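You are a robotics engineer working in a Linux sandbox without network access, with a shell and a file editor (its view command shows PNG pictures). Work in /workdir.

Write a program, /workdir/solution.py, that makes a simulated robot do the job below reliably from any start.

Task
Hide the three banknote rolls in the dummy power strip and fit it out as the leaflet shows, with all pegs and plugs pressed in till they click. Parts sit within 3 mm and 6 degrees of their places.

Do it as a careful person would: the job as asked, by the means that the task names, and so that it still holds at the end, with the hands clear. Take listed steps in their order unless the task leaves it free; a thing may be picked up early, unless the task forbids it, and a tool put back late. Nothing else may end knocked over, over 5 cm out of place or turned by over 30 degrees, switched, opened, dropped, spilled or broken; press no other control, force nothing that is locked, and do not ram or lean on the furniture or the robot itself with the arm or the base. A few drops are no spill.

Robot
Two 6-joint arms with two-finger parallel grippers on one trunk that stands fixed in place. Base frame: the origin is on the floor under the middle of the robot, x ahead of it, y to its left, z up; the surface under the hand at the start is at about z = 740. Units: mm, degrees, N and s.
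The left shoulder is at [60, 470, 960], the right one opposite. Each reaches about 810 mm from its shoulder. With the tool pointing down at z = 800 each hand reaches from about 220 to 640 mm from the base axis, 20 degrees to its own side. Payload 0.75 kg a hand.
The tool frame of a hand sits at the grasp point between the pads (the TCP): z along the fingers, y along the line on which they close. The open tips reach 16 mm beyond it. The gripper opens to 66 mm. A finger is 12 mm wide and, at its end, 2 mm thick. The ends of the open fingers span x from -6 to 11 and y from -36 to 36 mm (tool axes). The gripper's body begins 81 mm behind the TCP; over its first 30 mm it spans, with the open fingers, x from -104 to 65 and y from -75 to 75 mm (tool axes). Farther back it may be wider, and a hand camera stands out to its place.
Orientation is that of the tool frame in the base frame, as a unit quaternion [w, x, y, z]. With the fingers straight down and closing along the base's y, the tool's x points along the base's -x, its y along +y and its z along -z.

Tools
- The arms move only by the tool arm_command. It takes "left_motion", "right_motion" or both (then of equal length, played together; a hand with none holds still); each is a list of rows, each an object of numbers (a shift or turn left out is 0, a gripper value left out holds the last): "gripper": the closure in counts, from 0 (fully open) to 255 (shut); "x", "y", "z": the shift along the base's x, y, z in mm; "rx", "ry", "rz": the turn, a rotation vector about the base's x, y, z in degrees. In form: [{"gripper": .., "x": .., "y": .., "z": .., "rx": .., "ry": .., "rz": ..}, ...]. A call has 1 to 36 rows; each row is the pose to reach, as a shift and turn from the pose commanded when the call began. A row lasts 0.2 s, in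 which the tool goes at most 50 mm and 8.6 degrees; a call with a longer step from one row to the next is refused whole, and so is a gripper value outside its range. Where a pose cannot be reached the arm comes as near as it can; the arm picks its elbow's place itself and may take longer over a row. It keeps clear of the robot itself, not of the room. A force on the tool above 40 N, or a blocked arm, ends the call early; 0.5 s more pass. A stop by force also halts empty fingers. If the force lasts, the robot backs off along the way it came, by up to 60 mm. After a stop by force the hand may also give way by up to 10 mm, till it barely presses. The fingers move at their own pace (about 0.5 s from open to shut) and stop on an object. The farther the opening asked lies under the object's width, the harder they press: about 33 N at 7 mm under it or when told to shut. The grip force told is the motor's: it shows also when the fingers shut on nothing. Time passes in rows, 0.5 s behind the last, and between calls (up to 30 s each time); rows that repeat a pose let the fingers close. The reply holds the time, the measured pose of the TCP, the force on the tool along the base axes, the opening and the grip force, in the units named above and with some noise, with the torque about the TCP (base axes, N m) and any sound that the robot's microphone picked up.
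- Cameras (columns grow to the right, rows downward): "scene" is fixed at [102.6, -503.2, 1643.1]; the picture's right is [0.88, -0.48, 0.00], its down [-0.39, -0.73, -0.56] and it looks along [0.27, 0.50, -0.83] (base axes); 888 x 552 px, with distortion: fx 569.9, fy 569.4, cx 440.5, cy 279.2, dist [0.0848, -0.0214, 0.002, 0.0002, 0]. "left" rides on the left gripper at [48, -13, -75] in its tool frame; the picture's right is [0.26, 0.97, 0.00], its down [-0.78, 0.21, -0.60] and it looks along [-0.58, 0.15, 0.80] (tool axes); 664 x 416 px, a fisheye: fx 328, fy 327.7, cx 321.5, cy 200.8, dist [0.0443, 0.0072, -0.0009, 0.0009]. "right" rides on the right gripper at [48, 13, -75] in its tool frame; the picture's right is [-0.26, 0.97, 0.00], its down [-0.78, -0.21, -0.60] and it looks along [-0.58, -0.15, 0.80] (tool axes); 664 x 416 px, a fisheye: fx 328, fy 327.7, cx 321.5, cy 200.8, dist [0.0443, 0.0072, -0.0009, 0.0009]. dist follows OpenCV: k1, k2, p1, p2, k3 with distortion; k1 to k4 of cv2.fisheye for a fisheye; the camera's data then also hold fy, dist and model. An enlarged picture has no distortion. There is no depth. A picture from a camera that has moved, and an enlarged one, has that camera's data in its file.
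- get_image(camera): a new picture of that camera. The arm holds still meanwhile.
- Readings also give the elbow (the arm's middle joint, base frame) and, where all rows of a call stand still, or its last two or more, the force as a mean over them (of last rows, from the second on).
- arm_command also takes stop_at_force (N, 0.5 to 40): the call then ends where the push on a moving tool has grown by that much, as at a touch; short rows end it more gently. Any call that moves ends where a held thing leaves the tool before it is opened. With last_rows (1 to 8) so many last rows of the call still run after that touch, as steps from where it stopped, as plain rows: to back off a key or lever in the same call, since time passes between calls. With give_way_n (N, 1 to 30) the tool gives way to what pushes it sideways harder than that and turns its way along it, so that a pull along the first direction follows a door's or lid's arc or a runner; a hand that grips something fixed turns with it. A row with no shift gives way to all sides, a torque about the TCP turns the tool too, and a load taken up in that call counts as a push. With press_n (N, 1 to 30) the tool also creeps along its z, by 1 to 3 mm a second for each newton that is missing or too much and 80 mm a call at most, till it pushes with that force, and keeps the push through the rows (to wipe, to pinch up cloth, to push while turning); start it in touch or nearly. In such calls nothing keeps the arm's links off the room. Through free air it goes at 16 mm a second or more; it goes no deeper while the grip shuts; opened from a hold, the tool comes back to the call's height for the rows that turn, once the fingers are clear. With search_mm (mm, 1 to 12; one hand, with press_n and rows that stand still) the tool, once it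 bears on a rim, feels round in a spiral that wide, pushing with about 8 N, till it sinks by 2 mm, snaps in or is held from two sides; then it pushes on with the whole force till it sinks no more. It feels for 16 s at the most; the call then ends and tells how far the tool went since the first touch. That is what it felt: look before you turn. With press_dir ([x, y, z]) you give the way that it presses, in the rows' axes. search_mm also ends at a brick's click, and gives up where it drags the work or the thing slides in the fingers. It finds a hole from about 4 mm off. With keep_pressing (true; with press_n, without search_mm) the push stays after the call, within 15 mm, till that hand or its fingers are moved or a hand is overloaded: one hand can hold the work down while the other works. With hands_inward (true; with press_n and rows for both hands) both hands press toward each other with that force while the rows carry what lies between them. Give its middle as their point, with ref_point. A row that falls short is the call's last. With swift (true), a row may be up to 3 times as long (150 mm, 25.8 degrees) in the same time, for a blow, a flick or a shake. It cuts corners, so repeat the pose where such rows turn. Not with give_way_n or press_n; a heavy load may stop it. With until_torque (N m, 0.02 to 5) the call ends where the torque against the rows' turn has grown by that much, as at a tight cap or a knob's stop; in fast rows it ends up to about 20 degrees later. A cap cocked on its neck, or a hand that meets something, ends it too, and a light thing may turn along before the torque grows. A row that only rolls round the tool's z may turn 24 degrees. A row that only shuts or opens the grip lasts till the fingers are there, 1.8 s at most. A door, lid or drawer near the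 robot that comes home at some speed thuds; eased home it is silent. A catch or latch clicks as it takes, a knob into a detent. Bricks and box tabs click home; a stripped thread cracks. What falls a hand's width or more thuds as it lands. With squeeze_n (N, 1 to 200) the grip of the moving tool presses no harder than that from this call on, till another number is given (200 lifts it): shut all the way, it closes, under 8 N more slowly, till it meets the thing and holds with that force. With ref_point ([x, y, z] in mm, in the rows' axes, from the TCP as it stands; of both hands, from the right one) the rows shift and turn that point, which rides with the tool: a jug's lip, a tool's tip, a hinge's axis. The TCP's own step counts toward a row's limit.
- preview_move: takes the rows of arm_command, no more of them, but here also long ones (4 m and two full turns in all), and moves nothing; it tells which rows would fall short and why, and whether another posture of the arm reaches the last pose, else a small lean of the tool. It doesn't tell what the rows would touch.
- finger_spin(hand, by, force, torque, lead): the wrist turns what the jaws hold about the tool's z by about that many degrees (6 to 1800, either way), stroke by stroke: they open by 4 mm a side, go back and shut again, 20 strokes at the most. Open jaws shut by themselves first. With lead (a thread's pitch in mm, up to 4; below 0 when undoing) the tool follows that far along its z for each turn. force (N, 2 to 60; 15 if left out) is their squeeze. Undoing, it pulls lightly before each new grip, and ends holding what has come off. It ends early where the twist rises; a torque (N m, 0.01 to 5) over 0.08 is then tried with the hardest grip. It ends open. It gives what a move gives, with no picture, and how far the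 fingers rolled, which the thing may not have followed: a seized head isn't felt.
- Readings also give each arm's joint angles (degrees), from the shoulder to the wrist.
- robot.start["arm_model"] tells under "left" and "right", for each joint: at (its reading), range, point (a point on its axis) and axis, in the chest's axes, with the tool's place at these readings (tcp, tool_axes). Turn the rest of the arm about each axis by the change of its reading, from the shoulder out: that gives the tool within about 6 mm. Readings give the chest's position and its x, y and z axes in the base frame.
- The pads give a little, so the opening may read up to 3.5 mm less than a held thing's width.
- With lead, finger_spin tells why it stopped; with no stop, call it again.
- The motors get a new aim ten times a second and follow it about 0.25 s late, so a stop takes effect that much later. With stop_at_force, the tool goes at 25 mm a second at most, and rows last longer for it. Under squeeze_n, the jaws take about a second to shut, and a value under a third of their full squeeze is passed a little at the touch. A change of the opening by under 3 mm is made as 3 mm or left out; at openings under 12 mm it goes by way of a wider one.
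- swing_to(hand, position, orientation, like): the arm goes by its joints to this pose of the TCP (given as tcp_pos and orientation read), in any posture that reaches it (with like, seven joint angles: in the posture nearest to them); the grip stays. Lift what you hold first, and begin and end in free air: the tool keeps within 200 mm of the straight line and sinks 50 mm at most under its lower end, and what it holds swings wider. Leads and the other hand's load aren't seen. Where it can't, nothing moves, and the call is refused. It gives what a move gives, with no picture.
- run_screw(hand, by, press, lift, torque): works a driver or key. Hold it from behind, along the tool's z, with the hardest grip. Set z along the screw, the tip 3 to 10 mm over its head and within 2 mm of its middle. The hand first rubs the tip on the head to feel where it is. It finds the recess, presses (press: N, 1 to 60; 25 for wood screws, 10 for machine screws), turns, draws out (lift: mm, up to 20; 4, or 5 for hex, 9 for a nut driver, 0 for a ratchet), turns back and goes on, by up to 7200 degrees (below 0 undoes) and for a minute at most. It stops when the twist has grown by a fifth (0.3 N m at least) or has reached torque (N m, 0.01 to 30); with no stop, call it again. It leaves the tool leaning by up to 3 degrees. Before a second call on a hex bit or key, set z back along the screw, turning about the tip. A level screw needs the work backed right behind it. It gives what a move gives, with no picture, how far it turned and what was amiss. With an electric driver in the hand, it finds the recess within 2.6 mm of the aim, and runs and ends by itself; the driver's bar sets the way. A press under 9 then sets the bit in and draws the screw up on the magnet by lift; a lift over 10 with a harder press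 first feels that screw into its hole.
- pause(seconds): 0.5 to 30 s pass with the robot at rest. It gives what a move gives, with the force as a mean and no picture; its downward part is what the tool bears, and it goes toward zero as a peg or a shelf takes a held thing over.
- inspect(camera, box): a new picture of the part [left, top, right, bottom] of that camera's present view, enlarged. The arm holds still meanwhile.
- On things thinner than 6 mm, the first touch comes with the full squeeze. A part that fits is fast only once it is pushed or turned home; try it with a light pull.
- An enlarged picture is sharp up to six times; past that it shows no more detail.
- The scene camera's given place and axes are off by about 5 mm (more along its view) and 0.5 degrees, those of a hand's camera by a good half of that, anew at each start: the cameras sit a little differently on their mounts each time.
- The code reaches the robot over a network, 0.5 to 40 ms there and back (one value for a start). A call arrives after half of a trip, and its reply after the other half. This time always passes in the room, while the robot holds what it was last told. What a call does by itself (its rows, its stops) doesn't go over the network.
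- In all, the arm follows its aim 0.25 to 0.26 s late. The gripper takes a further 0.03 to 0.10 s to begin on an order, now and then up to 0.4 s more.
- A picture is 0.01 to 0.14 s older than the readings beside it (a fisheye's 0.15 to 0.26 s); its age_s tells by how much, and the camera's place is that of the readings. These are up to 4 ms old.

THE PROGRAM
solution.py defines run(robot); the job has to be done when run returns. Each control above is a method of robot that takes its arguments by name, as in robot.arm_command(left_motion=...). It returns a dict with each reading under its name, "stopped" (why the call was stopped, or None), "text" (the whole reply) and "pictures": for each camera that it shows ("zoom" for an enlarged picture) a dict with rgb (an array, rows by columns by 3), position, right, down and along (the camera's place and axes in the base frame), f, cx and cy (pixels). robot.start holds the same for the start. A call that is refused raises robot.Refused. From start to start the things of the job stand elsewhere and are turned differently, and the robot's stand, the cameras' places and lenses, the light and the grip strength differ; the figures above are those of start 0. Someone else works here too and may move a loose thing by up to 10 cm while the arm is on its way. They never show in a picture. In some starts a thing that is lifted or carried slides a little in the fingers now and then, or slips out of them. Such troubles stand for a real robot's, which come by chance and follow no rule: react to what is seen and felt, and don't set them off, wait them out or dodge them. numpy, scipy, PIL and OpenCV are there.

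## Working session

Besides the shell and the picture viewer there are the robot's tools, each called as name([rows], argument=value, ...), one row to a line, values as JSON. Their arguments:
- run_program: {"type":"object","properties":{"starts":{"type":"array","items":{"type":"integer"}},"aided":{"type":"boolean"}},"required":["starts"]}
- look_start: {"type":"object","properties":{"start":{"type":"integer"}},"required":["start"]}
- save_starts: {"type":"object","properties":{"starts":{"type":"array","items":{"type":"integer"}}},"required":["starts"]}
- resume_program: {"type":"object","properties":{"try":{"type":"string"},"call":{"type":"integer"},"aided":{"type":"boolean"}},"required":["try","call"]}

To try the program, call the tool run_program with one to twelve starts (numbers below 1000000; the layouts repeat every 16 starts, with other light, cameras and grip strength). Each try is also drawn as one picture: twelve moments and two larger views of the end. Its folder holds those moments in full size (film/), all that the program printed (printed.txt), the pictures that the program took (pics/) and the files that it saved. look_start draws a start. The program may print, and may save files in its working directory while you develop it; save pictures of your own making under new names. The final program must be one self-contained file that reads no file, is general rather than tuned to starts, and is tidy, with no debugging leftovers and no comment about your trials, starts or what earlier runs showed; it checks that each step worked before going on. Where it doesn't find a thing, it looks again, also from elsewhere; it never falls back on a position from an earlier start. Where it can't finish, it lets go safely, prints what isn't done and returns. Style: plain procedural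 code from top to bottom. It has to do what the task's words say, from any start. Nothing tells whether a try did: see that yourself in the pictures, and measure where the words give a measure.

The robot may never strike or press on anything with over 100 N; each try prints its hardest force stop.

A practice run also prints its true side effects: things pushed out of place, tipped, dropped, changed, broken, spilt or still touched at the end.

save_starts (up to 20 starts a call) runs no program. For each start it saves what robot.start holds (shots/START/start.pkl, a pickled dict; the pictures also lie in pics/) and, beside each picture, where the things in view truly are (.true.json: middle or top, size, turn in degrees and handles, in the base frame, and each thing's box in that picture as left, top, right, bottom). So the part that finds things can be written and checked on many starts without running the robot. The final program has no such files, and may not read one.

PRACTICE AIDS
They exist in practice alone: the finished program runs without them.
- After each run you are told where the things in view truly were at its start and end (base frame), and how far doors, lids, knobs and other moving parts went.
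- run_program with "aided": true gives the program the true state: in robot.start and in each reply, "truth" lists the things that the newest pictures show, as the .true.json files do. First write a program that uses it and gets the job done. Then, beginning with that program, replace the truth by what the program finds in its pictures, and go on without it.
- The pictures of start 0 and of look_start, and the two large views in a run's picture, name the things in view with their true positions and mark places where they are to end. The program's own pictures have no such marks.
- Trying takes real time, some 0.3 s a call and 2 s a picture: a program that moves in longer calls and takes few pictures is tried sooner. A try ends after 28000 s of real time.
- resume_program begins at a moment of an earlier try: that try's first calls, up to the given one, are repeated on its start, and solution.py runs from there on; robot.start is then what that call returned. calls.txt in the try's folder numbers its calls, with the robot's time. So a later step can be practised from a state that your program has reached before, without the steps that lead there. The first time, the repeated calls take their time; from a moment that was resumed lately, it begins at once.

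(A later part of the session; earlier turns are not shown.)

```bash
cd /workdir && cat src/c_vision.py src/d_kinematics.py src/e_arms.py
```

```text
# ---------------------------------------------------------------- cameras and edge fitting


def new_view(picture):
    u, _, vt = np.linalg.svd(np.array([picture['right'], picture['down'], picture['along']], float).T)
    return {'pose': frame(u @ vt, picture['position']), 'rgb': np.asarray(picture['rgb'], np.float32),
            'focal': np.array([picture['f'], picture.get('fy', picture['f'])], float),
            'centre': np.array([picture['cx'], picture['cy']], float),
            'model': picture.get('model'), 'dist': picture.get('dist'), 'screens': []}


def distorted(view, xy):
    r2 = xy[..., :1] ** 2 + xy[..., 1:] ** 2
    k = view['dist']
    if view['model'] == 'fisheye':
        r = np.sqrt(r2) + 1e-9
        t = np.arctan(r)
        return xy * (t / r * np.polyval([k[3], k[2], k[1], k[0], 1], t * t))
    if view['model'] == 'radial':
        r2 = np.minimum(r2, 2.0)
        tangential = 2 * xy[..., :1] * xy[..., 1:] * [k[2], k[3]] + (r2 + 2 * xy ** 2) * [k[3], k[2]]
        return xy * np.polyval([k[4], k[1], k[0], 1], r2) + tangential
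    return xy


def project(view, points):
    local = apply(inverse(view['pose']), points)
    return distorted(view, local[..., :2] / np.maximum(local[..., 2:], 1.0)) * view['focal'] + view['centre']


def pixels_per_mm(view, points):
    return view['focal'][0] / length(points - view['pose'][:3, 3])


def in_picture(view, points):
    pixels = project(view, points)
    ahead = unit(points - view['pose'][:3, 3]) @ view['pose'][:3, 2] > 0.45
    return ahead & np.all((pixels > 3) & (pixels < np.array(view['rgb'].shape[1::-1]) - 4), -1)


def sample(image, pixels):
    flat = np.asarray(pixels, np.float32).reshape(-1, 2)
    padded = np.resize(flat, (len(flat) // 2048 + 1, 2048, 2))
    values = cv2.remap(image, padded, None, cv2.INTER_LINEAR, borderMode=cv2.BORDER_REPLICATE)
    return values.reshape((-1,) + image.shape[2:])[:len(flat)].reshape(pixels.shape[:-1] + image.shape[2:])


def contour(shape, pose, eye):
    """The edge samples that face the eye, as rows of point, outward normal, length and outline flag."""
    eye = apply(inverse(pose), eye)
    edges = shape['edges']
    sight = unit(eye - edges[:, :3])
    face_a, face_b = np.sum(edges[:, 6:9] * sight, 1), np.sum(edges[:, 9:12] * sight, 1)
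    bisector = unit(edges[:, 6:9] + edges[:, 9:12])
    normal = np.cross(edges[:, 3:6], sight)
    seen_length = length(normal)
    normal = unit(normal) * np.where(np.sum(normal * bisector, 1) < 0, -1, 1)[:, None]
    outline = np.minimum(face_a, face_b) <= 0
    facing = (seen_length > 0.25) & np.where(outline, np.maximum(face_a, face_b) > 0.03,
                                             (np.minimum(face_a, face_b) > 0.15) & (edges[:, 12] < 1.6))
    points = edges[:, :3] + edges[:, 12:13] * np.where(outline[:, None], normal, bisector)
    rows = [np.c_[points, normal, seen_length * edges[:, 13], outline][facing]]
    turned = shape['outlines']
    sight = eye - turned[:, :3]
    cosine = (turned[:, 3] - turned[:, 5] * sight[:, 2] / turned[:, 4]) / (length(sight[:, :2]) + 1e-6)
    for side in (-1, 1) if len(turned) else ():
        angle = np.arctan2(sight[:, 1], sight[:, 0]) + side * np.arccos(cosine.clip(-1, 1))
        radial = np.c_[np.cos(angle), np.sin(angle), 0 * angle]
        rows.append(np.c_[turned[:, :3] + turned[:, 3:4] * radial, turned[:, 4:5] * radial + turned[:, 5:6] * EZ,
                          turned[:, 6] * length(unit(sight)[:, :2]), np.ones(len(turned))][np.abs(cosine) < 0.98])
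    return moved_samples(pose, np.vstack(rows))


def moved_samples(pose, rows):
    return np.c_[apply(pose, rows[:, :3]), rows[:, 3:6] @ pose[:3, :3].T, rows[:, 6:]]


def visible_edges(view, bodies, screens):
    eye = view['pose'][:3, 3]
    edges = np.vstack([contour(shape, pose, eye) for shape, pose in bodies])
    edges = edges[in_picture(view, edges[:, :3])]
    lifted = edges[:, :3] + 0.5 * edges[:, 3:6] * edges[:, 7:8] + unit(eye - edges[:, :3])
    return edges[~hidden(lifted, eye, bodies + screens + view['screens'])]


def visible_faces(view, bodies, screens):
    """The face samples in view, as rows of point, normal, colour and area seen."""
    eye = view['pose'][:3, 3]
    faces = np.vstack([moved_samples(pose, shape['faces']) for shape, pose in bodies])
    sight = unit(eye - faces[:, :3])
    facing = np.sum(sight * faces[:, 3:6], 1)
    faces[:, 7] *= facing
    keep = (facing > 0.12) & in_picture(view, faces[:, :3])
    return faces[keep][~hidden((faces[:, :3] + 1.5 * sight)[keep], eye, bodies + screens + view['screens'])]


def edge_pixels(view, edges):
    """Where the edge samples fall in the picture, and the direction across them there."""
    pixels = project(view, edges[:, :3])
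    return pixels, unit(project(view, edges[:, :3] + 0.1 * edges[:, 3:6]) - pixels)


def find_edges(view, pixels, across, reach):
    """For each sample, the offset (pixels, across the edge) of the best step in the picture, and its weight."""
    stride = max(0.7, reach / 10)
    offsets = stride * np.arange(-int(reach / stride) - 3, int(reach / stride) + 4)
    line = pixels[:, None] + offsets[:, None] * across[:, None]
    along = across[:, None, ::-1] * [1, -1]
    profile = sum(sample(view['rgb'], line + t * along) for t in (-1.8, -0.6, 0.6, 1.8)) / 4
    change = length(profile[:, 3:] + profile[:, 2:-1] - profile[:, 1:-2] - profile[:, :-3]) / 2
    contrast = change / (profile.mean((1, 2))[:, None] + 16)
    offsets = (offsets[1:-2] + offsets[2:-1]) / 2
    peaks = (change[:, 1:-1] >= change[:, :-2]) & (change[:, 1:-1] > change[:, 2:])
    merit = peaks * np.tanh(contrast[:, 1:-1] / 0.4) * np.exp(-(offsets[1:-1] / reach) ** 2)
    best, rows = np.argmax(merit, 1) + 1, np.arange(len(pixels))
    before, peak, after = (change[rows, best + d] for d in (-1, 0, 1))
    between = np.clip(0.5 * (before - after) / np.minimum(before - 2 * peak + after, -1e-6), -1, 1)
    weight = np.clip((contrast[rows, best] - 0.04) / 0.2, 0, 1) * (merit[rows, best - 1] > 0)
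    return offsets[best] + stride * between, weight


def pixel_slopes(view, points, pivot):
    """Pixel motion of the points per mm of shift and per degree of turn about the pivot."""
    per_mm = np.moveaxis(project(view, points + 0.01 * np.eye(3)[:, None]) - project(view, points), 0, -1) / 0.01
    return np.concatenate([per_mm, np.radians(np.cross((points - pivot)[:, None], per_mm))], -1)


def edge_distances(view):
    """For eight directions, each pixel's distance from the nearest edge that runs that way."""
    if 'distances' not in view:
        smooth = cv2.GaussianBlur(np.log(view['rgb'] + 16), (0, 0), 0.9)
        dx, dy = cv2.Sobel(smooth, -1, 1, 0), cv2.Sobel(smooth, -1, 0, 1)
        xx, yy, xy = np.sum(dx * dx, 2), np.sum(dy * dy, 2), np.sum(dx * dy, 2)
        angle, strength = 0.5 * np.arctan2(2 * xy, xx - yy), 500 * np.sqrt(xx + yy)
        ridge = cv2.Canny((strength * np.cos(angle)).astype(np.int16), (strength * np.sin(angle)).astype(np.int16),
                          110, 220, L2gradient=True) > 0
        view['distances'] = np.stack([
            cv2.distanceTransform((~(ridge & (np.abs(np.cos(angle - k * np.pi / 8)) > 0.93))).astype(np.uint8),
                                  cv2.DIST_L2, 3) for k in range(8)]).clip(0, 200)
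    return view['distances']


def cells(image, pixels):
    """Row and column indices of the pixels, kept inside the image."""
    column, row = np.moveaxis(np.rint(pixels).astype(np.int32), -1, 0)
    return row.clip(0, image.shape[0] - 1), column.clip(0, image.shape[1] - 1)


def on_edges(view, pixels, across, blur):
    """How well (0 to 1) each pixel lies on an edge of its own direction."""
    bins = np.round(np.arctan2(across[:, 1], across[:, 0]) * 8 / np.pi).astype(int) % 8
    return 1 / (1 + (edge_distances(view)[(bins,) + cells(view['rgb'], pixels)] / blur) ** 2)


def thinned(rows, count):
    return rows[np.unique(np.linspace(0, len(rows) - 1, count).astype(int))] if len(rows) > count else rows


def search_step(sights, pivot, covariance):
    """The step, within the covariance, that lays the edge samples of each (view, edges) on its picture's edges."""
    sights = [(view, thinned(edges, 240)) for view, edges in sights]
    root = np.linalg.cholesky(covariance + 1e-9 * np.eye(6))
    scales = [np.median(length(length(pixel_slopes(view, edges[:, :3], pivot) @ root))) for view, edges in sights]
    if max(scales) < 2.5:
        return np.zeros(6)
    count = int(np.clip(60 * max(scales), 300, 2500))
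    tries, scatter = np.vstack([np.zeros(6), 1.2 * RANDOM.normal(size=(count, 6))]), 0.5
    while True:
        steps = tries @ root.T
        rots = np.swapaxes(Rotation.from_rotvec(steps[:, 3:], degrees=True).as_matrix(), 1, 2)
        score = -0.003 * np.sum(tries ** 2, 1)
        for (view, edges), scale in zip(sights, scales):
            pixels = project(view, (edges[:, :3] - pivot) @ rots + (pivot + steps[:, None, :3]))
            agreement = on_edges(view, pixels, edge_pixels(view, edges)[1], max(1.2, 0.5 * scatter * scale))
            score += agreement.sum(1) / sum(len(rows) for _, rows in sights)
        best = np.argsort(-score)[:max(8, int(60 * scatter))]
        if scatter * max(scales) <= 3:
            return steps[best[0]]
        scatter *= 0.62
        parents = tries[best]
        tries = np.vstack([parents, parents[RANDOM.integers(len(parents), size=count // 2)]
                           + scatter * RANDOM.normal(size=(count // 2, 6))])


def fit(views, bodies, screens, pivot, covariance):
    """Fit the bodies, as one rigid group that may move about the pivot within the covariance, to the views.

    Returns the step, the information that the pictures gave about it, the number of edge samples in view
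    and the share of them that matched.
    """
    step, information, matched = np.zeros(6), np.zeros((6, 6)), np.zeros(0)
    firmness = np.linalg.inv(covariance + 1e-9 * np.eye(6))
    for reaches in ((), (5, 3.5), (2.5, 2, 2)):
        move = motion(pivot, step)
        moved = [(shape, move @ pose) for shape, pose in bodies]
        sights = [(view, moved_samples(inverse(move), visible_edges(view, moved, screens))) for view in views]
        sights = [(view, thinned(edges, 1500)) for view, edges in sights if len(edges) > 5]
        if not sights:
            return np.zeros(6), np.zeros((6, 6)), 0, 0.0
        if not reaches:
            step = search_step(sights, pivot, covariance)
        for reach in reaches:
            information, pull, matched = np.zeros((6, 6)), -firmness @ step, []
            for view, edges in sights:
                edges = moved_samples(motion(pivot, step), edges)
                pixels, across = edge_pixels(view, edges)
                offset, weight = find_edges(view, pixels, across, reach)
                slopes = np.einsum('ni,nij->nj', across, pixel_slopes(view, edges[:, :3], pivot + step[:3]))
                noise = np.hypot(0.5, 0.2 * pixels_per_mm(view, edges[:, :3]))
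                matched.extend((np.abs(offset) < 1.8 * noise) & (weight > 0.1))
                weight = weight / (1 + (offset / np.maximum(0.35 * reach, noise)) ** 2) ** 2 / (2 * noise) ** 2
                information += slopes.T @ (slopes * weight[:, None])
                pull += slopes.T @ (offset * weight)
            step = step + np.linalg.solve(information + firmness, pull)
    return step, information, len(matched), np.mean(matched)


# ---------------------------------------------------------------- arm kinematics

HANDS = ('left', 'right')
SIDE = {'left': 1, 'right': -1}
ARM = {}
DOWNWARD = frame(np.diag([-1.0, 1, -1]))


def learn_links(hand, reading):
    model = reading['arm_model'][hand]
    points, angles = np.array(model['point']), model['at']
    upper = points[3] - points[1]
    ARM[hand] = {'shoulder': points[1] + np.round(reading['chest position']),
                 'upper': length(upper), 'fore': length(points[5] - points[3]),
                 'tool': length(model['tcp'] - points[5]),
                 'crook': np.degrees(np.arctan2(np.hypot(*upper[:2]), upper[2])) - angles[1]}


def spin(axis, degrees):
    """Rotation matrices about a coordinate axis (0, 1 or 2) for an array of angles."""
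    c, s = np.cos(np.radians(degrees)), np.sin(np.radians(degrees))
    i, j = (axis + 1) % 3, (axis + 2) % 3
    rot = np.zeros(np.shape(degrees) + (3, 3))
    rot[..., axis, axis], rot[..., i, i], rot[..., j, j], rot[..., j, i], rot[..., i, j] = 1, c, c, s, -s
    return rot


def chain(hand, q):
    """Tool pose, joint axes and a point on each axis, for the joint angles q."""
    arm, side = ARM[hand], SIDE[hand]
    waist = spin(2, -side * q[0])
    elbow = arm['shoulder'] + arm['upper'] * (waist @ spin(1, q[1] + arm['crook']))[:, 2]
    fore = waist @ spin(1, q[1] + q[2] - 90)
    wrist = elbow + arm['fore'] * fore[:, 0]
    rolled = fore @ spin(0, -side * q[3])
    tool = rolled @ spin(1, q[4]) @ spin(0, -side * q[5]) @ spin(1, 90)
    axes = [-side * EZ, waist[:, 1], waist[:, 1], -side * fore[:, 0], rolled[:, 1], -side * tool[:, 2]]
    points = [arm['shoulder'], arm['shoulder'], elbow, wrist, wrist, wrist]
    return frame(tool, wrist + arm['tool'] * tool[:, 2]), np.array(axes), np.array(points)


def forward(hand, q):
    return chain(hand, q)[0]


def jacobian(hand, q, point=None):
    """Shift (mm) of the point and turn (degrees) of the tool per degree of each joint."""
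    pose, axes, points = chain(hand, q)
    lever = (pose[:3, 3] if point is None else point) - points
    return np.vstack([np.radians(np.cross(axes, lever)).T, axes.T])


def backward(hand, poses):
    """Joint angles (elbow up, wrist bent downward) for an array of tool poses, and the reach to spare."""
    arm, side = ARM[hand], SIDE[hand]
    wrist = poses[..., :3, 3] - arm['tool'] * poses[..., :3, 2] - arm['shoulder']
    level, span = np.hypot(wrist[..., 0], wrist[..., 1]), length(wrist)
    a, b = arm['upper'], arm['fore']
    bend = np.degrees(np.arccos(np.clip((span ** 2 - a * a - b * b) / (2 * a * b), -1, 1)))
    lift = np.degrees(np.arccos(np.clip((span ** 2 + a * a - b * b) / (2 * a * span), -1, 1)))
    azimuth = np.degrees(np.arctan2(wrist[..., 1], wrist[..., 0]))
    shoulder = np.degrees(np.arctan2(level, wrist[..., 2])) - lift - arm['crook']
    elbow = bend + arm['crook']
    fore = spin(2, azimuth) @ spin(1, shoulder + elbow - 90)
    rest = np.swapaxes(fore, -1, -2) @ poses[..., :3, :3] @ spin(1, -90)
    pitch = np.degrees(np.arccos(np.clip(rest[..., 0, 0], -1, 1)))
    roll_a = np.degrees(np.arctan2(rest[..., 1, 0], -rest[..., 2, 0]))
    roll_b = np.degrees(np.arctan2(rest[..., 0, 1], rest[..., 0, 2]))
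    return np.stack([-side * azimuth, shoulder, elbow, -side * roll_a, pitch, -side * roll_b], -1), a + b - span


def read_pose(hand, reading):
    w, x, y, z = reading[hand + '_orientation']
    return frame(Rotation.from_quat([x, y, z, w]).as_matrix(), reading[hand + '_tcp_pos'])


def read_joints(hand, reading):
    """The joint readings, sharpened with the finer reading of the tool's place."""
    q = np.delete(reading[hand + '_joint angles'], 2)
    weights = np.array([0.5, 0.5, 0.5, 1, 1, 1])
    slope = jacobian(hand, q) * weights[:, None]
    miss = step_between(forward(hand, q), read_pose(hand, reading)) * weights
    return q + np.linalg.solve(slope.T @ slope + np.eye(6), slope.T @ miss)


# ---------------------------------------------------------------- where the hands truly are
# The readings err by the stand's place, by joint offsets, by the joints' flex under gravity and by a small
# local rest. A Kalman filter learns these errors from every picture of a hand's camera.

ROBOT = {}
PLACE, OFFSETS, FLEX, LOCAL = (slice(k, k + 6) for k in range(0, 24, 6))
ERROR_MEANS = np.r_[np.zeros(12), 0, -0.3, 0.5, 1.7, 1.7, 0, np.zeros(6)]
ERROR_SIGMAS = np.r_[8, 7, 7, 0.3, 0.3, 0.5, 0.9, 0.9, 0.8, 2.3, 1.4, 2.5, 0, 0.7, 0.7, 0.8, 1, 0, 0.9, 0.9, 0.9, 0.25, 0.25, 0.25]


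def levers(hand, q):
    """The lever of the hand's weight about each joint, as a share of a link's length."""
    pose, axes, points = chain(hand, q)
    return -np.cross(axes, apply(pose, (0, 0, -110)) - points)[:, 2] / 300


def stand_pose(hand):
    return motion(np.zeros(3), ARM[hand]['error'][PLACE]) @ ROBOT['stand']


def bent(hand, q):
    error = ARM[hand]['error']
    return q + error[OFFSETS] + error[FLEX] * levers(hand, q)


def tool_pose(hand, q=None):
    """The true pose of the tool in the board's frame, for the joint readings q or else the present ones."""
    q = ARM[hand]['joints'] if q is None else q
    return nudged(stand_pose(hand) @ forward(hand, bent(hand, q)), ARM[hand]['error'][LOCAL])


def joints_for(hand, pose):
    true = backward(hand, inverse(stand_pose(hand)) @ nudged(pose, -ARM[hand]['error'][LOCAL]))[0]
    q = true
    for _ in range(3):
        q = q + true - bent(hand, q)
    return q


def carried(lever):
    """How a step about one point reads about another point, which lies the lever away from it."""
    return np.block([[np.eye(3), np.radians(np.cross(np.eye(3), lever)).T], [np.zeros((3, 3)), np.eye(3)]])


def error_slopes(hand, point):
    """The tool's step about the point per unit of each error."""
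    q = ARM[hand]['joints']
    joints = jacobian(hand, bent(hand, q), apply(inverse(stand_pose(hand)), point))
    return np.hstack([carried(point), joints, joints * levers(hand, q), carried(point - tool_pose(hand)[:3, 3])])


def add_doubt(hand, which, mm, degrees):
    ARM[hand]['doubt'][which, which] += spread(mm, degrees)


def take_readings(reply):
    for hand in HANDS:
        arm, q = ARM[hand], read_joints(hand, reply)
        keep = np.ones(24)
        keep[LOCAL] = np.exp(-length(q - arm['joints']) / 40)
        arm['error'] = arm['error'] * keep
        arm['doubt'] = arm['doubt'] * np.outer(keep, keep) + np.diag((1 - keep ** 2) * ERROR_SIGMAS ** 2)
        arm['joints'], arm['width'] = q, reply[hand + '_grip_width']


def learn_arms(start):
    for hand in HANDS:
        learn_links(hand, start)
        q = read_joints(hand, start)
        ARM[hand].update(joints=q, aim=q + sag(hand, q), error=ERROR_MEANS, doubt=np.diag(ERROR_SIGMAS ** 2), load=None,
                         camera=inverse(forward(hand, q)) @ new_view(start['pictures'][hand])['pose'],
                         width=start[hand + '_grip_width'])


def gripper_bodies(pose, width):
    return [(PALM, pose)] + [(FINGERS[side], pose @ shift(0, side * width / 2, 0)) for side in (-1, 1)]


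def link_bodies(hand, q):
    _, axes, points = chain(hand, bent(hand, q))
    bodies = [(LENS, tool_pose(hand, q))]
    for start, end in ((points[1], points[2]), (points[2], points[3])):
        along = unit(end - start)
        bodies.append((LINK, stand_pose(hand) @ frame(np.c_[along, axes[1], np.cross(along, axes[1])], start)))
    return bodies


def robot_bodies(camera):
    """What of the robot can stand in the way of that camera."""
    bodies = [(STAND, ROBOT['stand'])]
    for hand in HANDS:
        bodies += gripper_bodies(tool_pose(hand), ARM[hand]['width'])[camera == hand:]
        bodies += link_bodies(hand, ARM[hand]['joints']) if camera != hand else []
    return bodies


# ---------------------------------------------------------------- moving the arms
# A joint stays put until its aim leads it by more than its friction, so each aim is set that much ahead.

FRICTION = np.array([0.22, 0.92, 0.48, 0.18, 0.3, 0.28])
SAG = np.array([0, -0.75, -0.3, 0, 0, 0])
ROW_KEYS = ('x', 'y', 'z', 'rx', 'ry', 'rz')


def sag(hand, q):
    return SAG * levers(hand, q)


def lead(hand):
    """By how much each joint's aim is ahead of it."""
    arm = ARM[hand]
    return arm['aim'] - arm['joints'] - sag(hand, arm['joints'])


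def closure(width):
    """The gripper's counts for an opening."""
    return int(round(np.interp(width, [0, 5.9, 18.9, 35, 50, 66], [255, 230, 180, 120, 60, 0])))


def command(poses, width=None, **options):
    """Send each hand its list of aims, given as poses in the robot's base frame. Returns the last reply."""
    for first in range(0, len(next(iter(poses.values()))), 36):
        for hand, path in poses.items():
            start = forward(hand, ARM[hand]['aim'])
            rows = [dict(zip(ROW_KEYS, step_between(start, pose).round(3).tolist())) for pose in path[first:first + 36]]
            if width is not None:
                rows[0]['gripper'] = closure(width)
            options[hand + '_motion'] = rows
            ARM[hand]['aim'] = backward(hand, path[first:first + 36][-1])[0]
        reply = ROBOT['api'].arm_command(**options)
        take_readings(reply)
        if reply['stopped']:
            for hand in poses:
                ARM[hand]['aim'] = ARM[hand]['joints']
            break
    return reply


def follow(paths, width=None, pace=1.0, free=True):
    """Take each hand through its joint waypoints. Returns whether they ran to the end."""
    aims, ways, before = {}, {}, {hand: ARM[hand]['joints'] for hand in paths}
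    for hand, path in paths.items():
        q, ahead, aims[hand] = before[hand], lead(hand).clip(-FRICTION, FRICTION), [ARM[hand]['aim']]
        for goal in path:
            ahead = np.where(np.abs(goal - q) > 0.03, np.sign(goal - q) * FRICTION, ahead)
            aims[hand] += [p + sag(hand, p) + ahead for p in np.linspace(q, goal, 2 + int(length(goal - q) / 8))]
            q = goal
        ways[hand] = ahead
    spans = {}
    for hand, path in aims.items():
        poses = [forward(hand, aim) for aim in path]
        spans[hand] = np.cumsum([0] + [1e-6 + max(*distance(a, b) / (40, 7), np.abs(p - q).max() / 7)
                                       for a, b, p, q in zip(poses, poses[1:], path, path[1:])])
    longest = max(span[-1] for span in spans.values()) / pace
    speeds = np.minimum(1, 0.2 * np.minimum(2 * np.arange(1, 4 + int(longest + 1)), np.arange(3 + int(longest + 1), 0, -1)))
    shares = np.r_[np.cumsum(speeds) / speeds.sum(), 1, 1]
    reply = command({hand: [forward(hand, np.array([np.interp(share * spans[hand][-1], spans[hand], column)
                                                    for column in np.transpose(aims[hand])])) for share in shares]
                     for hand in paths}, width)
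    if free and not reply['stopped']:
        for hand in paths:
            q = ARM[hand]['joints']
            surely = (q - before[hand]) * np.sign(ways[hand]) > 1.5
            ARM[hand]['aim'] = q + sag(hand, q) + np.where(surely, ways[hand], lead(hand).clip(-FRICTION, FRICTION))
    return not reply['stopped']


def straight(goals, **options):
    """Move each tool on a straight line to its goal."""
    steps = {hand: step_between(tool_pose(hand), goal) for hand, goal in goals.items()}
    count = 1 + int(max(length(step) for step in steps.values()) / 15)
    return follow({hand: [joints_for(hand, nudged(tool_pose(hand), step * k / count)) for k in range(1, count + 1)]
                   for hand, step in steps.items()}, **options)


def nudge(goals, spots):
    """Bring a spot of each tool (in its own frame) to where it is at the goal, by a pure shift of the aim.

    Small turns of the aim are not followed well, so the shift is solved from how the joints take up their play.
    """
    poses = {}
    for hand, goal in goals.items():
        q, ahead, spot = ARM[hand]['joints'], lead(hand), apply(tool_pose(hand), spots[hand])
        wanted = apply(goal, spots[hand]) - spot
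        slopes = jacobian(hand, bent(hand, q), apply(inverse(stand_pose(hand)), spot))[:3]
        turns = np.linalg.inv(jacobian(hand, ARM[hand]['aim']))[:, :3]
        offset = np.zeros(3)
        for _ in range(150):
            after = ahead + turns @ offset
            offset += 0.5 * (wanted - slopes @ (after - after.clip(-FRICTION, FRICTION))) - 1e-3 * offset
        offset *= min(1, 40 / (length(offset) + 1e-6))
        poses[hand] = [shift(share * offset) @ forward(hand, ARM[hand]['aim']) for share in (0.5, 0.8, 0.95, 1, 1)]
    return not command(poses)['stopped']


def settle(goals, spots, tolerance, tries=4):
    """Nudge the spots until each is within the tolerance of its goal. Returns the largest miss."""
    for left in range(tries, -1, -1):
        misses = {hand: length(apply(goal, spots[hand]) - apply(tool_pose(hand), spots[hand])) for hand, goal in goals.items()}
        off = {hand: goal for hand, goal in goals.items() if misses[hand] > tolerance}
        if not off or not left or not nudge(off, spots):
            return max(misses.values())


def set_width(hands, width, **options):
    return command({hand: [forward(hand, ARM[hand]['aim'])] * 4 for hand in hands}, width, **options)
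```

```bash
cd /workdir && cat src/f_look.py src/g_space.py
```

```text
# ---------------------------------------------------------------- looking
# A part is a dict of its shape, its pose (None while it is lost) and the covariance of that pose.

PARTS = {}


def body(part):
    return part['shape'], part['pose']


def placed_parts(*but):
    """The parts that lie somewhere known."""
    but = but + tuple(ARM[hand]['load'] for hand in HANDS)
    return [part for part in PARTS.values() if part['pose'] is not None and not any(part is other for other in but)]


def screens_for(*parts):
    """Everything that may hide these parts."""
    return [BOARD] + [body(other) for other in PARTS.values()
                      if other['pose'] is not None and not any(other is part for part in parts)]


def tempered(information, mm=0.15, degrees=0.1):
    """The information, limited by how true the shapes are."""
    return information @ np.linalg.inv(np.eye(6) + spread(mm, degrees) @ information)


def narrowed(covariance, information):
    return covariance @ np.linalg.inv(np.eye(6) + information @ covariance)


def place_view(hand, view):
    view.update(pose=tool_pose(hand) @ ARM[hand]['camera'], screens=robot_bodies(hand), camera=hand)
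    if ARM[hand]['load'] is not None:
        ARM[hand]['load']['pose'] = tool_pose(hand) @ ARM[hand]['grip']
    return view


def holders(part):
    return [hand for hand in HANDS if ARM[hand]['load'] is part]


def hand_view(hand):
    return place_view(hand, new_view(ROBOT['api'].get_image(camera=hand)['pictures'][hand]))


def hand_doubt(hand, point):
    slopes = error_slopes(hand, point)
    return slopes @ ARM[hand]['doubt'] @ slopes.T


def correct_hand(hand, pivot, step, information, covariance):
    """Take the hand's share of a fitted step; the covariance is that of the hand and the fitted bodies together."""
    arm = ARM[hand]
    gain = arm['doubt'] @ error_slopes(hand, pivot).T
    weights = np.linalg.solve(covariance + 1e-9 * np.eye(6), step)
    pose = inverse(motion(pivot, hand_doubt(hand, pivot) @ weights)) @ tool_pose(hand)
    arm['error'] = arm['error'] - gain @ weights
    arm['error'][LOCAL] += step_between(tool_pose(hand), pose)
    arm['doubt'] = arm['doubt'] - gain @ information @ np.linalg.inv(np.eye(6) + covariance @ information) @ gain.T


def take_bearings(hand, view, *but):
    """Correct the hand's pose by the board and the seated parts in the view. Returns the share that matched."""
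    known = [part for part in placed_parts(*but) if part['seated']]
    bodies, pivot, best = [BOARD] + [body(part) for part in known], tool_pose(hand)[:3, 3], None
    for mm, degrees in ((0, 0), (4, 1)):
        covariance = hand_doubt(hand, pivot) + spread(mm, degrees)
        step, information, count, share = fit([view], bodies, screens_for(*known)[1:], pivot, covariance)
        if best is None or share > best[0] + 0.15:
            best = share, step, information, covariance, mm, degrees
        if share > 0.55 or count < 60:
            break
    share, step, information, covariance, mm, degrees = best
    if share > 0.35 and count > 25:
        add_doubt(hand, LOCAL, mm, degrees)
        correct_hand(hand, pivot, step, tempered(information), covariance)
        place_view(hand, view)
    return share


def look(hand, *but):
    view = hand_view(hand)
    take_bearings(hand, view, *but)
    view['doubt'] = hand_doubt(hand, apply(view['pose'], (0, 0, 150)))
    return view


def observe(part, view):
    """Sharpen the pose of a lying part, and of the hand whose view it is."""
    hand, pivot = view['camera'], part['pose'][:3, 3]
    doubt = part['doubt'] + spread(0.3, 0.3, 0.1, 0.1, 0.1, 0.5)
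    covariance = doubt + hand_doubt(hand, pivot)
    step, information, _, _ = fit([view], [body(part)], screens_for(part), pivot, covariance)
    seen, information = inverse(view['pose']) @ nudged(part['pose'], step), tempered(information, 0.2, 0.3)
    correct_hand(hand, pivot, step, information, covariance)
    part['pose'] = place_view(hand, view)['pose'] @ seen
    part['doubt'] = doubt - doubt @ information @ np.linalg.inv(np.eye(6) + covariance @ information) @ doubt


def observe_grip(view, doubt):
    """Sharpen the pose of the held part in the hand whose view it is, after adding this doubt (in tool axes)."""
    arm = ARM[view['camera']]
    part, tool = arm['load'], tool_pose(view['camera'])
    axes, pivot = np.kron(np.eye(2), tool[:3, :3]), apply(tool, PINCH)
    covariance = axes @ (arm['grip doubt'] + doubt) @ axes.T
    step, information, _, share = fit([view], [(part['shape'], tool @ arm['grip'])], screens_for(part), pivot, covariance)
    return share, inverse(tool) @ motion(pivot, step) @ tool @ arm['grip'], axes.T @ narrowed(covariance, tempered(information, 0.2, 0.3)) @ axes


def calibrate_camera(hand, views):
    """Find how the camera sits on the hand from pictures of its open fingers."""
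    arm = ARM[hand]
    views = [dict(view, pose=arm['camera'], screens=[]) for view in views]
    pivot = arm['camera'][:3, 3]
    step, _, _, share = fit(views, [(finger_lines(arm['width']), frame())], [], pivot, spread(2.5, 0.3))
    if share > 0.4:
        arm['camera'] = inverse(motion(pivot, step)) @ arm['camera']
    return share


def find_board(picture):
    """Place the robot's base frame and the leaflet in the board's frame by a picture of the scene camera."""
    view, best = new_view(picture), None
    camera, bodies = view['pose'], [BOARD, (PARTS['deck']['shape'], PARTS['deck']['homes'][0])]
    for _ in range(5):
        ROBOT['stand'] = stand = shift(-528, -50, -748)
        for covariance in (spread(60, 60, 6, 0.6, 0.6, 1.5), spread(2, 0.3)):
            view['pose'] = stand @ camera
            step, _, _, share = fit([view], bodies, [], np.zeros(3), covariance)
            ROBOT['stand'] = stand = inverse(motion(np.zeros(3), step)) @ stand
            view['screens'] = robot_bodies('scene')
        if best is None or share > best[0]:
            best = share, stand, view['screens']
        if share > 0.65:
            break
        view['screens'] = []
    share, stand, view['screens'] = best
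    view['pose'] = stand @ camera
    ROBOT['stand'] = motion(view['pose'][:3, 3], np.r_[0, 0, 0, step_between(stand, frame())[3:5], 0]) @ stand
    find_leaflet(view)
    ROBOT.pop('heights', None)
    return share > 0.5


def find_leaflet(view):
    guess, best = shift(135, 10, TABLE) @ turn(EY, 32), (0.0, None)
    for _ in range(4):
        step, _, _, share = fit([view], [(LEAFLET, guess)], [], guess[:3, 3], spread(22, 45, 1.5, 0.3, 2.5, 4))
        best = max(best, (share, nudged(guess, step)), key=lambda pair: pair[0])
        if best[0] > 0.75:
            break
    ROBOT['leaflet'] = best[1] if best[0] > 0.45 else shift(100, 10, TABLE) @ turn(EY, 28)


# ---------------------------------------------------------------- free space

CELL = 2.0
MAP_CORNER = np.array([-800.0, -760.0])
MAP_SIZE = (620, 740)


def map_cells(points):
    cell = ((points[..., :2] - MAP_CORNER) / CELL).astype(np.int32)
    return cell[..., 0].clip(0, MAP_SIZE[0] - 1), cell[..., 1].clip(0, MAP_SIZE[1] - 1)


def draw_heights(heights, bodies):
    for corners, planes in zip(*solids_of(bodies)):
        cell = np.stack(map_cells(corners), 1)
        low, high = cell.min(0), cell.max(0) + 1
        mask = cv2.fillConvexPoly(np.zeros(high - low, np.uint8), cv2.convexHull(np.ascontiguousarray((cell - low)[:, ::-1])), 1)
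        x, y = (MAP_CORNER[k] + CELL * (np.arange(low[k], high[k]) + 0.5) for k in (0, 1))
        top = np.full(mask.shape, corners[:, 2].max())
        for a, b, c, d in planes[planes[:, 2] > 0.3]:
            top = np.minimum(top, -(a * x[:, None] + b * y + d) / c)
        patch = heights[low[0]:high[0], low[1]:high[1]]
        patch[:] = np.where(mask > 0, np.maximum(patch, top), patch)
    return heights


def height_map(*but):
    """The height of everything but these parts and the held ones."""
    if 'heights' not in ROBOT:
        room = [BOARD, (LEAFLET, ROBOT['leaflet']), (STAND, ROBOT['stand']), (WALL, frame())]
        ROBOT['heights'] = draw_heights(np.full(MAP_SIZE, TABLE, np.float32), room)
    bodies = [body(part) for part in placed_parts(*but)]
    return draw_heights(ROBOT['heights'].copy(), bodies) if bodies else ROBOT['heights'].copy()


def widened(heights, mm):
    size = 2 * int(round(mm / CELL)) + 1
    return cv2.dilate(heights, cv2.getStructuringElement(cv2.MORPH_ELLIPSE, (size, size)))


def skin(shape, pitch, margin=0.0):
    """Points on the surface of a shape whose solids have eight corners each, blown up by the margin."""
    points = []
    for corners in shape['corners'][:, :8]:
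        corners = (corners + margin * np.sign(corners - corners.mean(0))).reshape(2, 2, 2, 3)
        counts = [2 + int(length(np.diff(corners, axis=k)).max() / pitch) for k in range(3)]
        shares = grid(*[np.linspace(0, 1, count) for count in counts])
        weights = np.stack([1 - shares, shares], -1)[np.any(shares % 1 == 0, 1)]
        points.append(np.einsum('ni,nj,nk,ijkl->nl', weights[:, 0], weights[:, 1], weights[:, 2], corners))
    return np.vstack(points)


FINGER_SKIN = np.vstack([skin({'corners': FINGERS[1]['corners'][:1]}, 5.5), skin({'corners': FINGERS[1]['corners'][1:]}, 14, 1.5)])
PALM_SKIN = np.vstack([skin(PALM, 30, 4), skin(LENS, 24, 3)])
PALM_CORNERS = np.vstack([skin(PALM, 200, 4), skin(LENS, 200, 3)])


def gripper_points(width, rough=False):
    finger, palm = (FINGERS[1]['corners'][:, :8].reshape(-1, 3), PALM_CORNERS) if rough else (FINGER_SKIN, PALM_SKIN)
    finger = finger + (0, width / 2, 0)
    return np.vstack([finger, finger * (1, -1, 1), palm])


def headroom(heights, poses, points):
    """For each pose, the least height of the points above the map."""
    moved = points.astype(np.float32) @ np.swapaxes(poses[..., :3, :3], -1, -2).astype(np.float32)
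    moved += poses[..., None, :3, 3].astype(np.float32)
    return np.min(moved[..., 2] - heights[map_cells(moved)], -1)


def strain(hand, poses):
    """How awkward each tool pose is for the arm; infinite where it is out of reach."""
    q, spare = backward(hand, inverse(stand_pose(hand)) @ poses)
    margins = np.stack([q[..., 0] + 45, 95 - q[..., 0], q[..., 1] + 30, 68 - q[..., 1], 168 - q[..., 2], 165 - np.abs(q[..., 3]),
                        q[..., 4] - 14, 120 - q[..., 4], 165 - np.abs(q[..., 5]), spare - 7], -1)
    cost = np.sum(np.square(np.clip(1 - margins / 25, 0, 1)), -1) * 0.4 + np.abs(q[..., 3]) / 600 + np.abs(q[..., 5]) / 900
    return np.where(margins.min(-1) > 0, cost, np.inf)


def hand_points(hand):
    """Points of the gripper and of what it holds, in the tool's frame."""
    arm = ARM[hand]
    held = [] if arm['load'] is None else [apply(arm['grip'], np.vstack([arm['load']['points'], arm['load']['shape']['faces'][:, :3]]))]
    return np.vstack([gripper_points(arm['width'])] + held)


def raised(hand, pose, height):
    """Joint angles for the pose lifted by the height, drawn in toward the shoulder where the reach ends."""
    pose = shift(0, 0, height) @ pose
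    for _ in range(20):
        if backward(hand, inverse(stand_pose(hand)) @ pose)[1] > 5:
            break
        pose = shift(4 * unit((apply(stand_pose(hand), ARM[hand]['shoulder']) - pose[:3, 3]) * (1, 1, 0))) @ pose
    return joints_for(hand, pose)


def route(hand, goal):
    """Joint waypoints to the goal, as low as the things on the way allow."""
    heights, points, start = widened(height_map(), 8), hand_points(hand), tool_pose(hand)
    best = None
    for level, homeward in itertools.product((0, 45, 70, 100, 140, 190, 250), (0, 0.4)):
        path = [raised(hand, pose, max(0, level - pose[2, 3])) for pose in (start, goal)]
        path.insert(1, (1 - homeward) * np.mean(path, 0) + homeward * HOME)
        count = 3 + int(length(path[2] - path[0]) / 5)
        poses = np.array([tool_pose(hand, q) for a, b in zip(path, path[1:]) for q in np.linspace(a, b, count)])
        away = np.minimum(length(poses[:, :2, 3] - start[:2, 3]), length(poses[:, :2, 3] - goal[:2, 3]))
        slack = np.min(headroom(heights, poses, points) - np.minimum(22, 4 + away / 2))
        if best is None or slack > best[0]:
            best = slack, level, path
        if slack > 0:
            break
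    _, level, path = best
    rise, fall = ([raised(hand, pose, height) for height in np.arange(0, level - pose[2, 3], 25)] for pose in (start, goal))
    return rise[1:] + path + fall[::-1]


def travel(hand, goal, **options):
    return follow({hand: route(hand, goal)}, **options)


HOME = np.array([25.0, -15, 100, 0, 85, 0])


def park(hand):
    if length(ARM[hand]['joints'] - HOME) > 5:
        travel(hand, tool_pose(hand, HOME))


def other(hand):
    return HANDS[1 - HANDS.index(hand)]


def viewpoint(hand, point, gap, direction=EZ):
    """A free pose from which the hand's camera looks at the point from about that direction, and its cost."""
    poses = np.array([shift(point) @ turn(EZ, yaw) @ turn(EY, -tilt) @ DOWNWARD for yaw in range(0, 360, 20) for tilt in range(-50, 51, 10)])
    poses = np.concatenate([poses @ shift(5, 0, -gap - more) for more in (0, 40, 90, 150)])
    cameras = poses[:, :3, :3] @ ARM[hand]['camera'][:3, 3] + poses[:, :3, 3]
    costs = strain(hand, poses) + 4 * (1 - unit(cameras - point) @ direction) + length(cameras - point) / 150
    costs[headroom(widened(height_map(), 14), poses, gripper_points(66)) < 25] = np.inf
    return costs.min(), hand, poses[np.argmin(costs)]
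```

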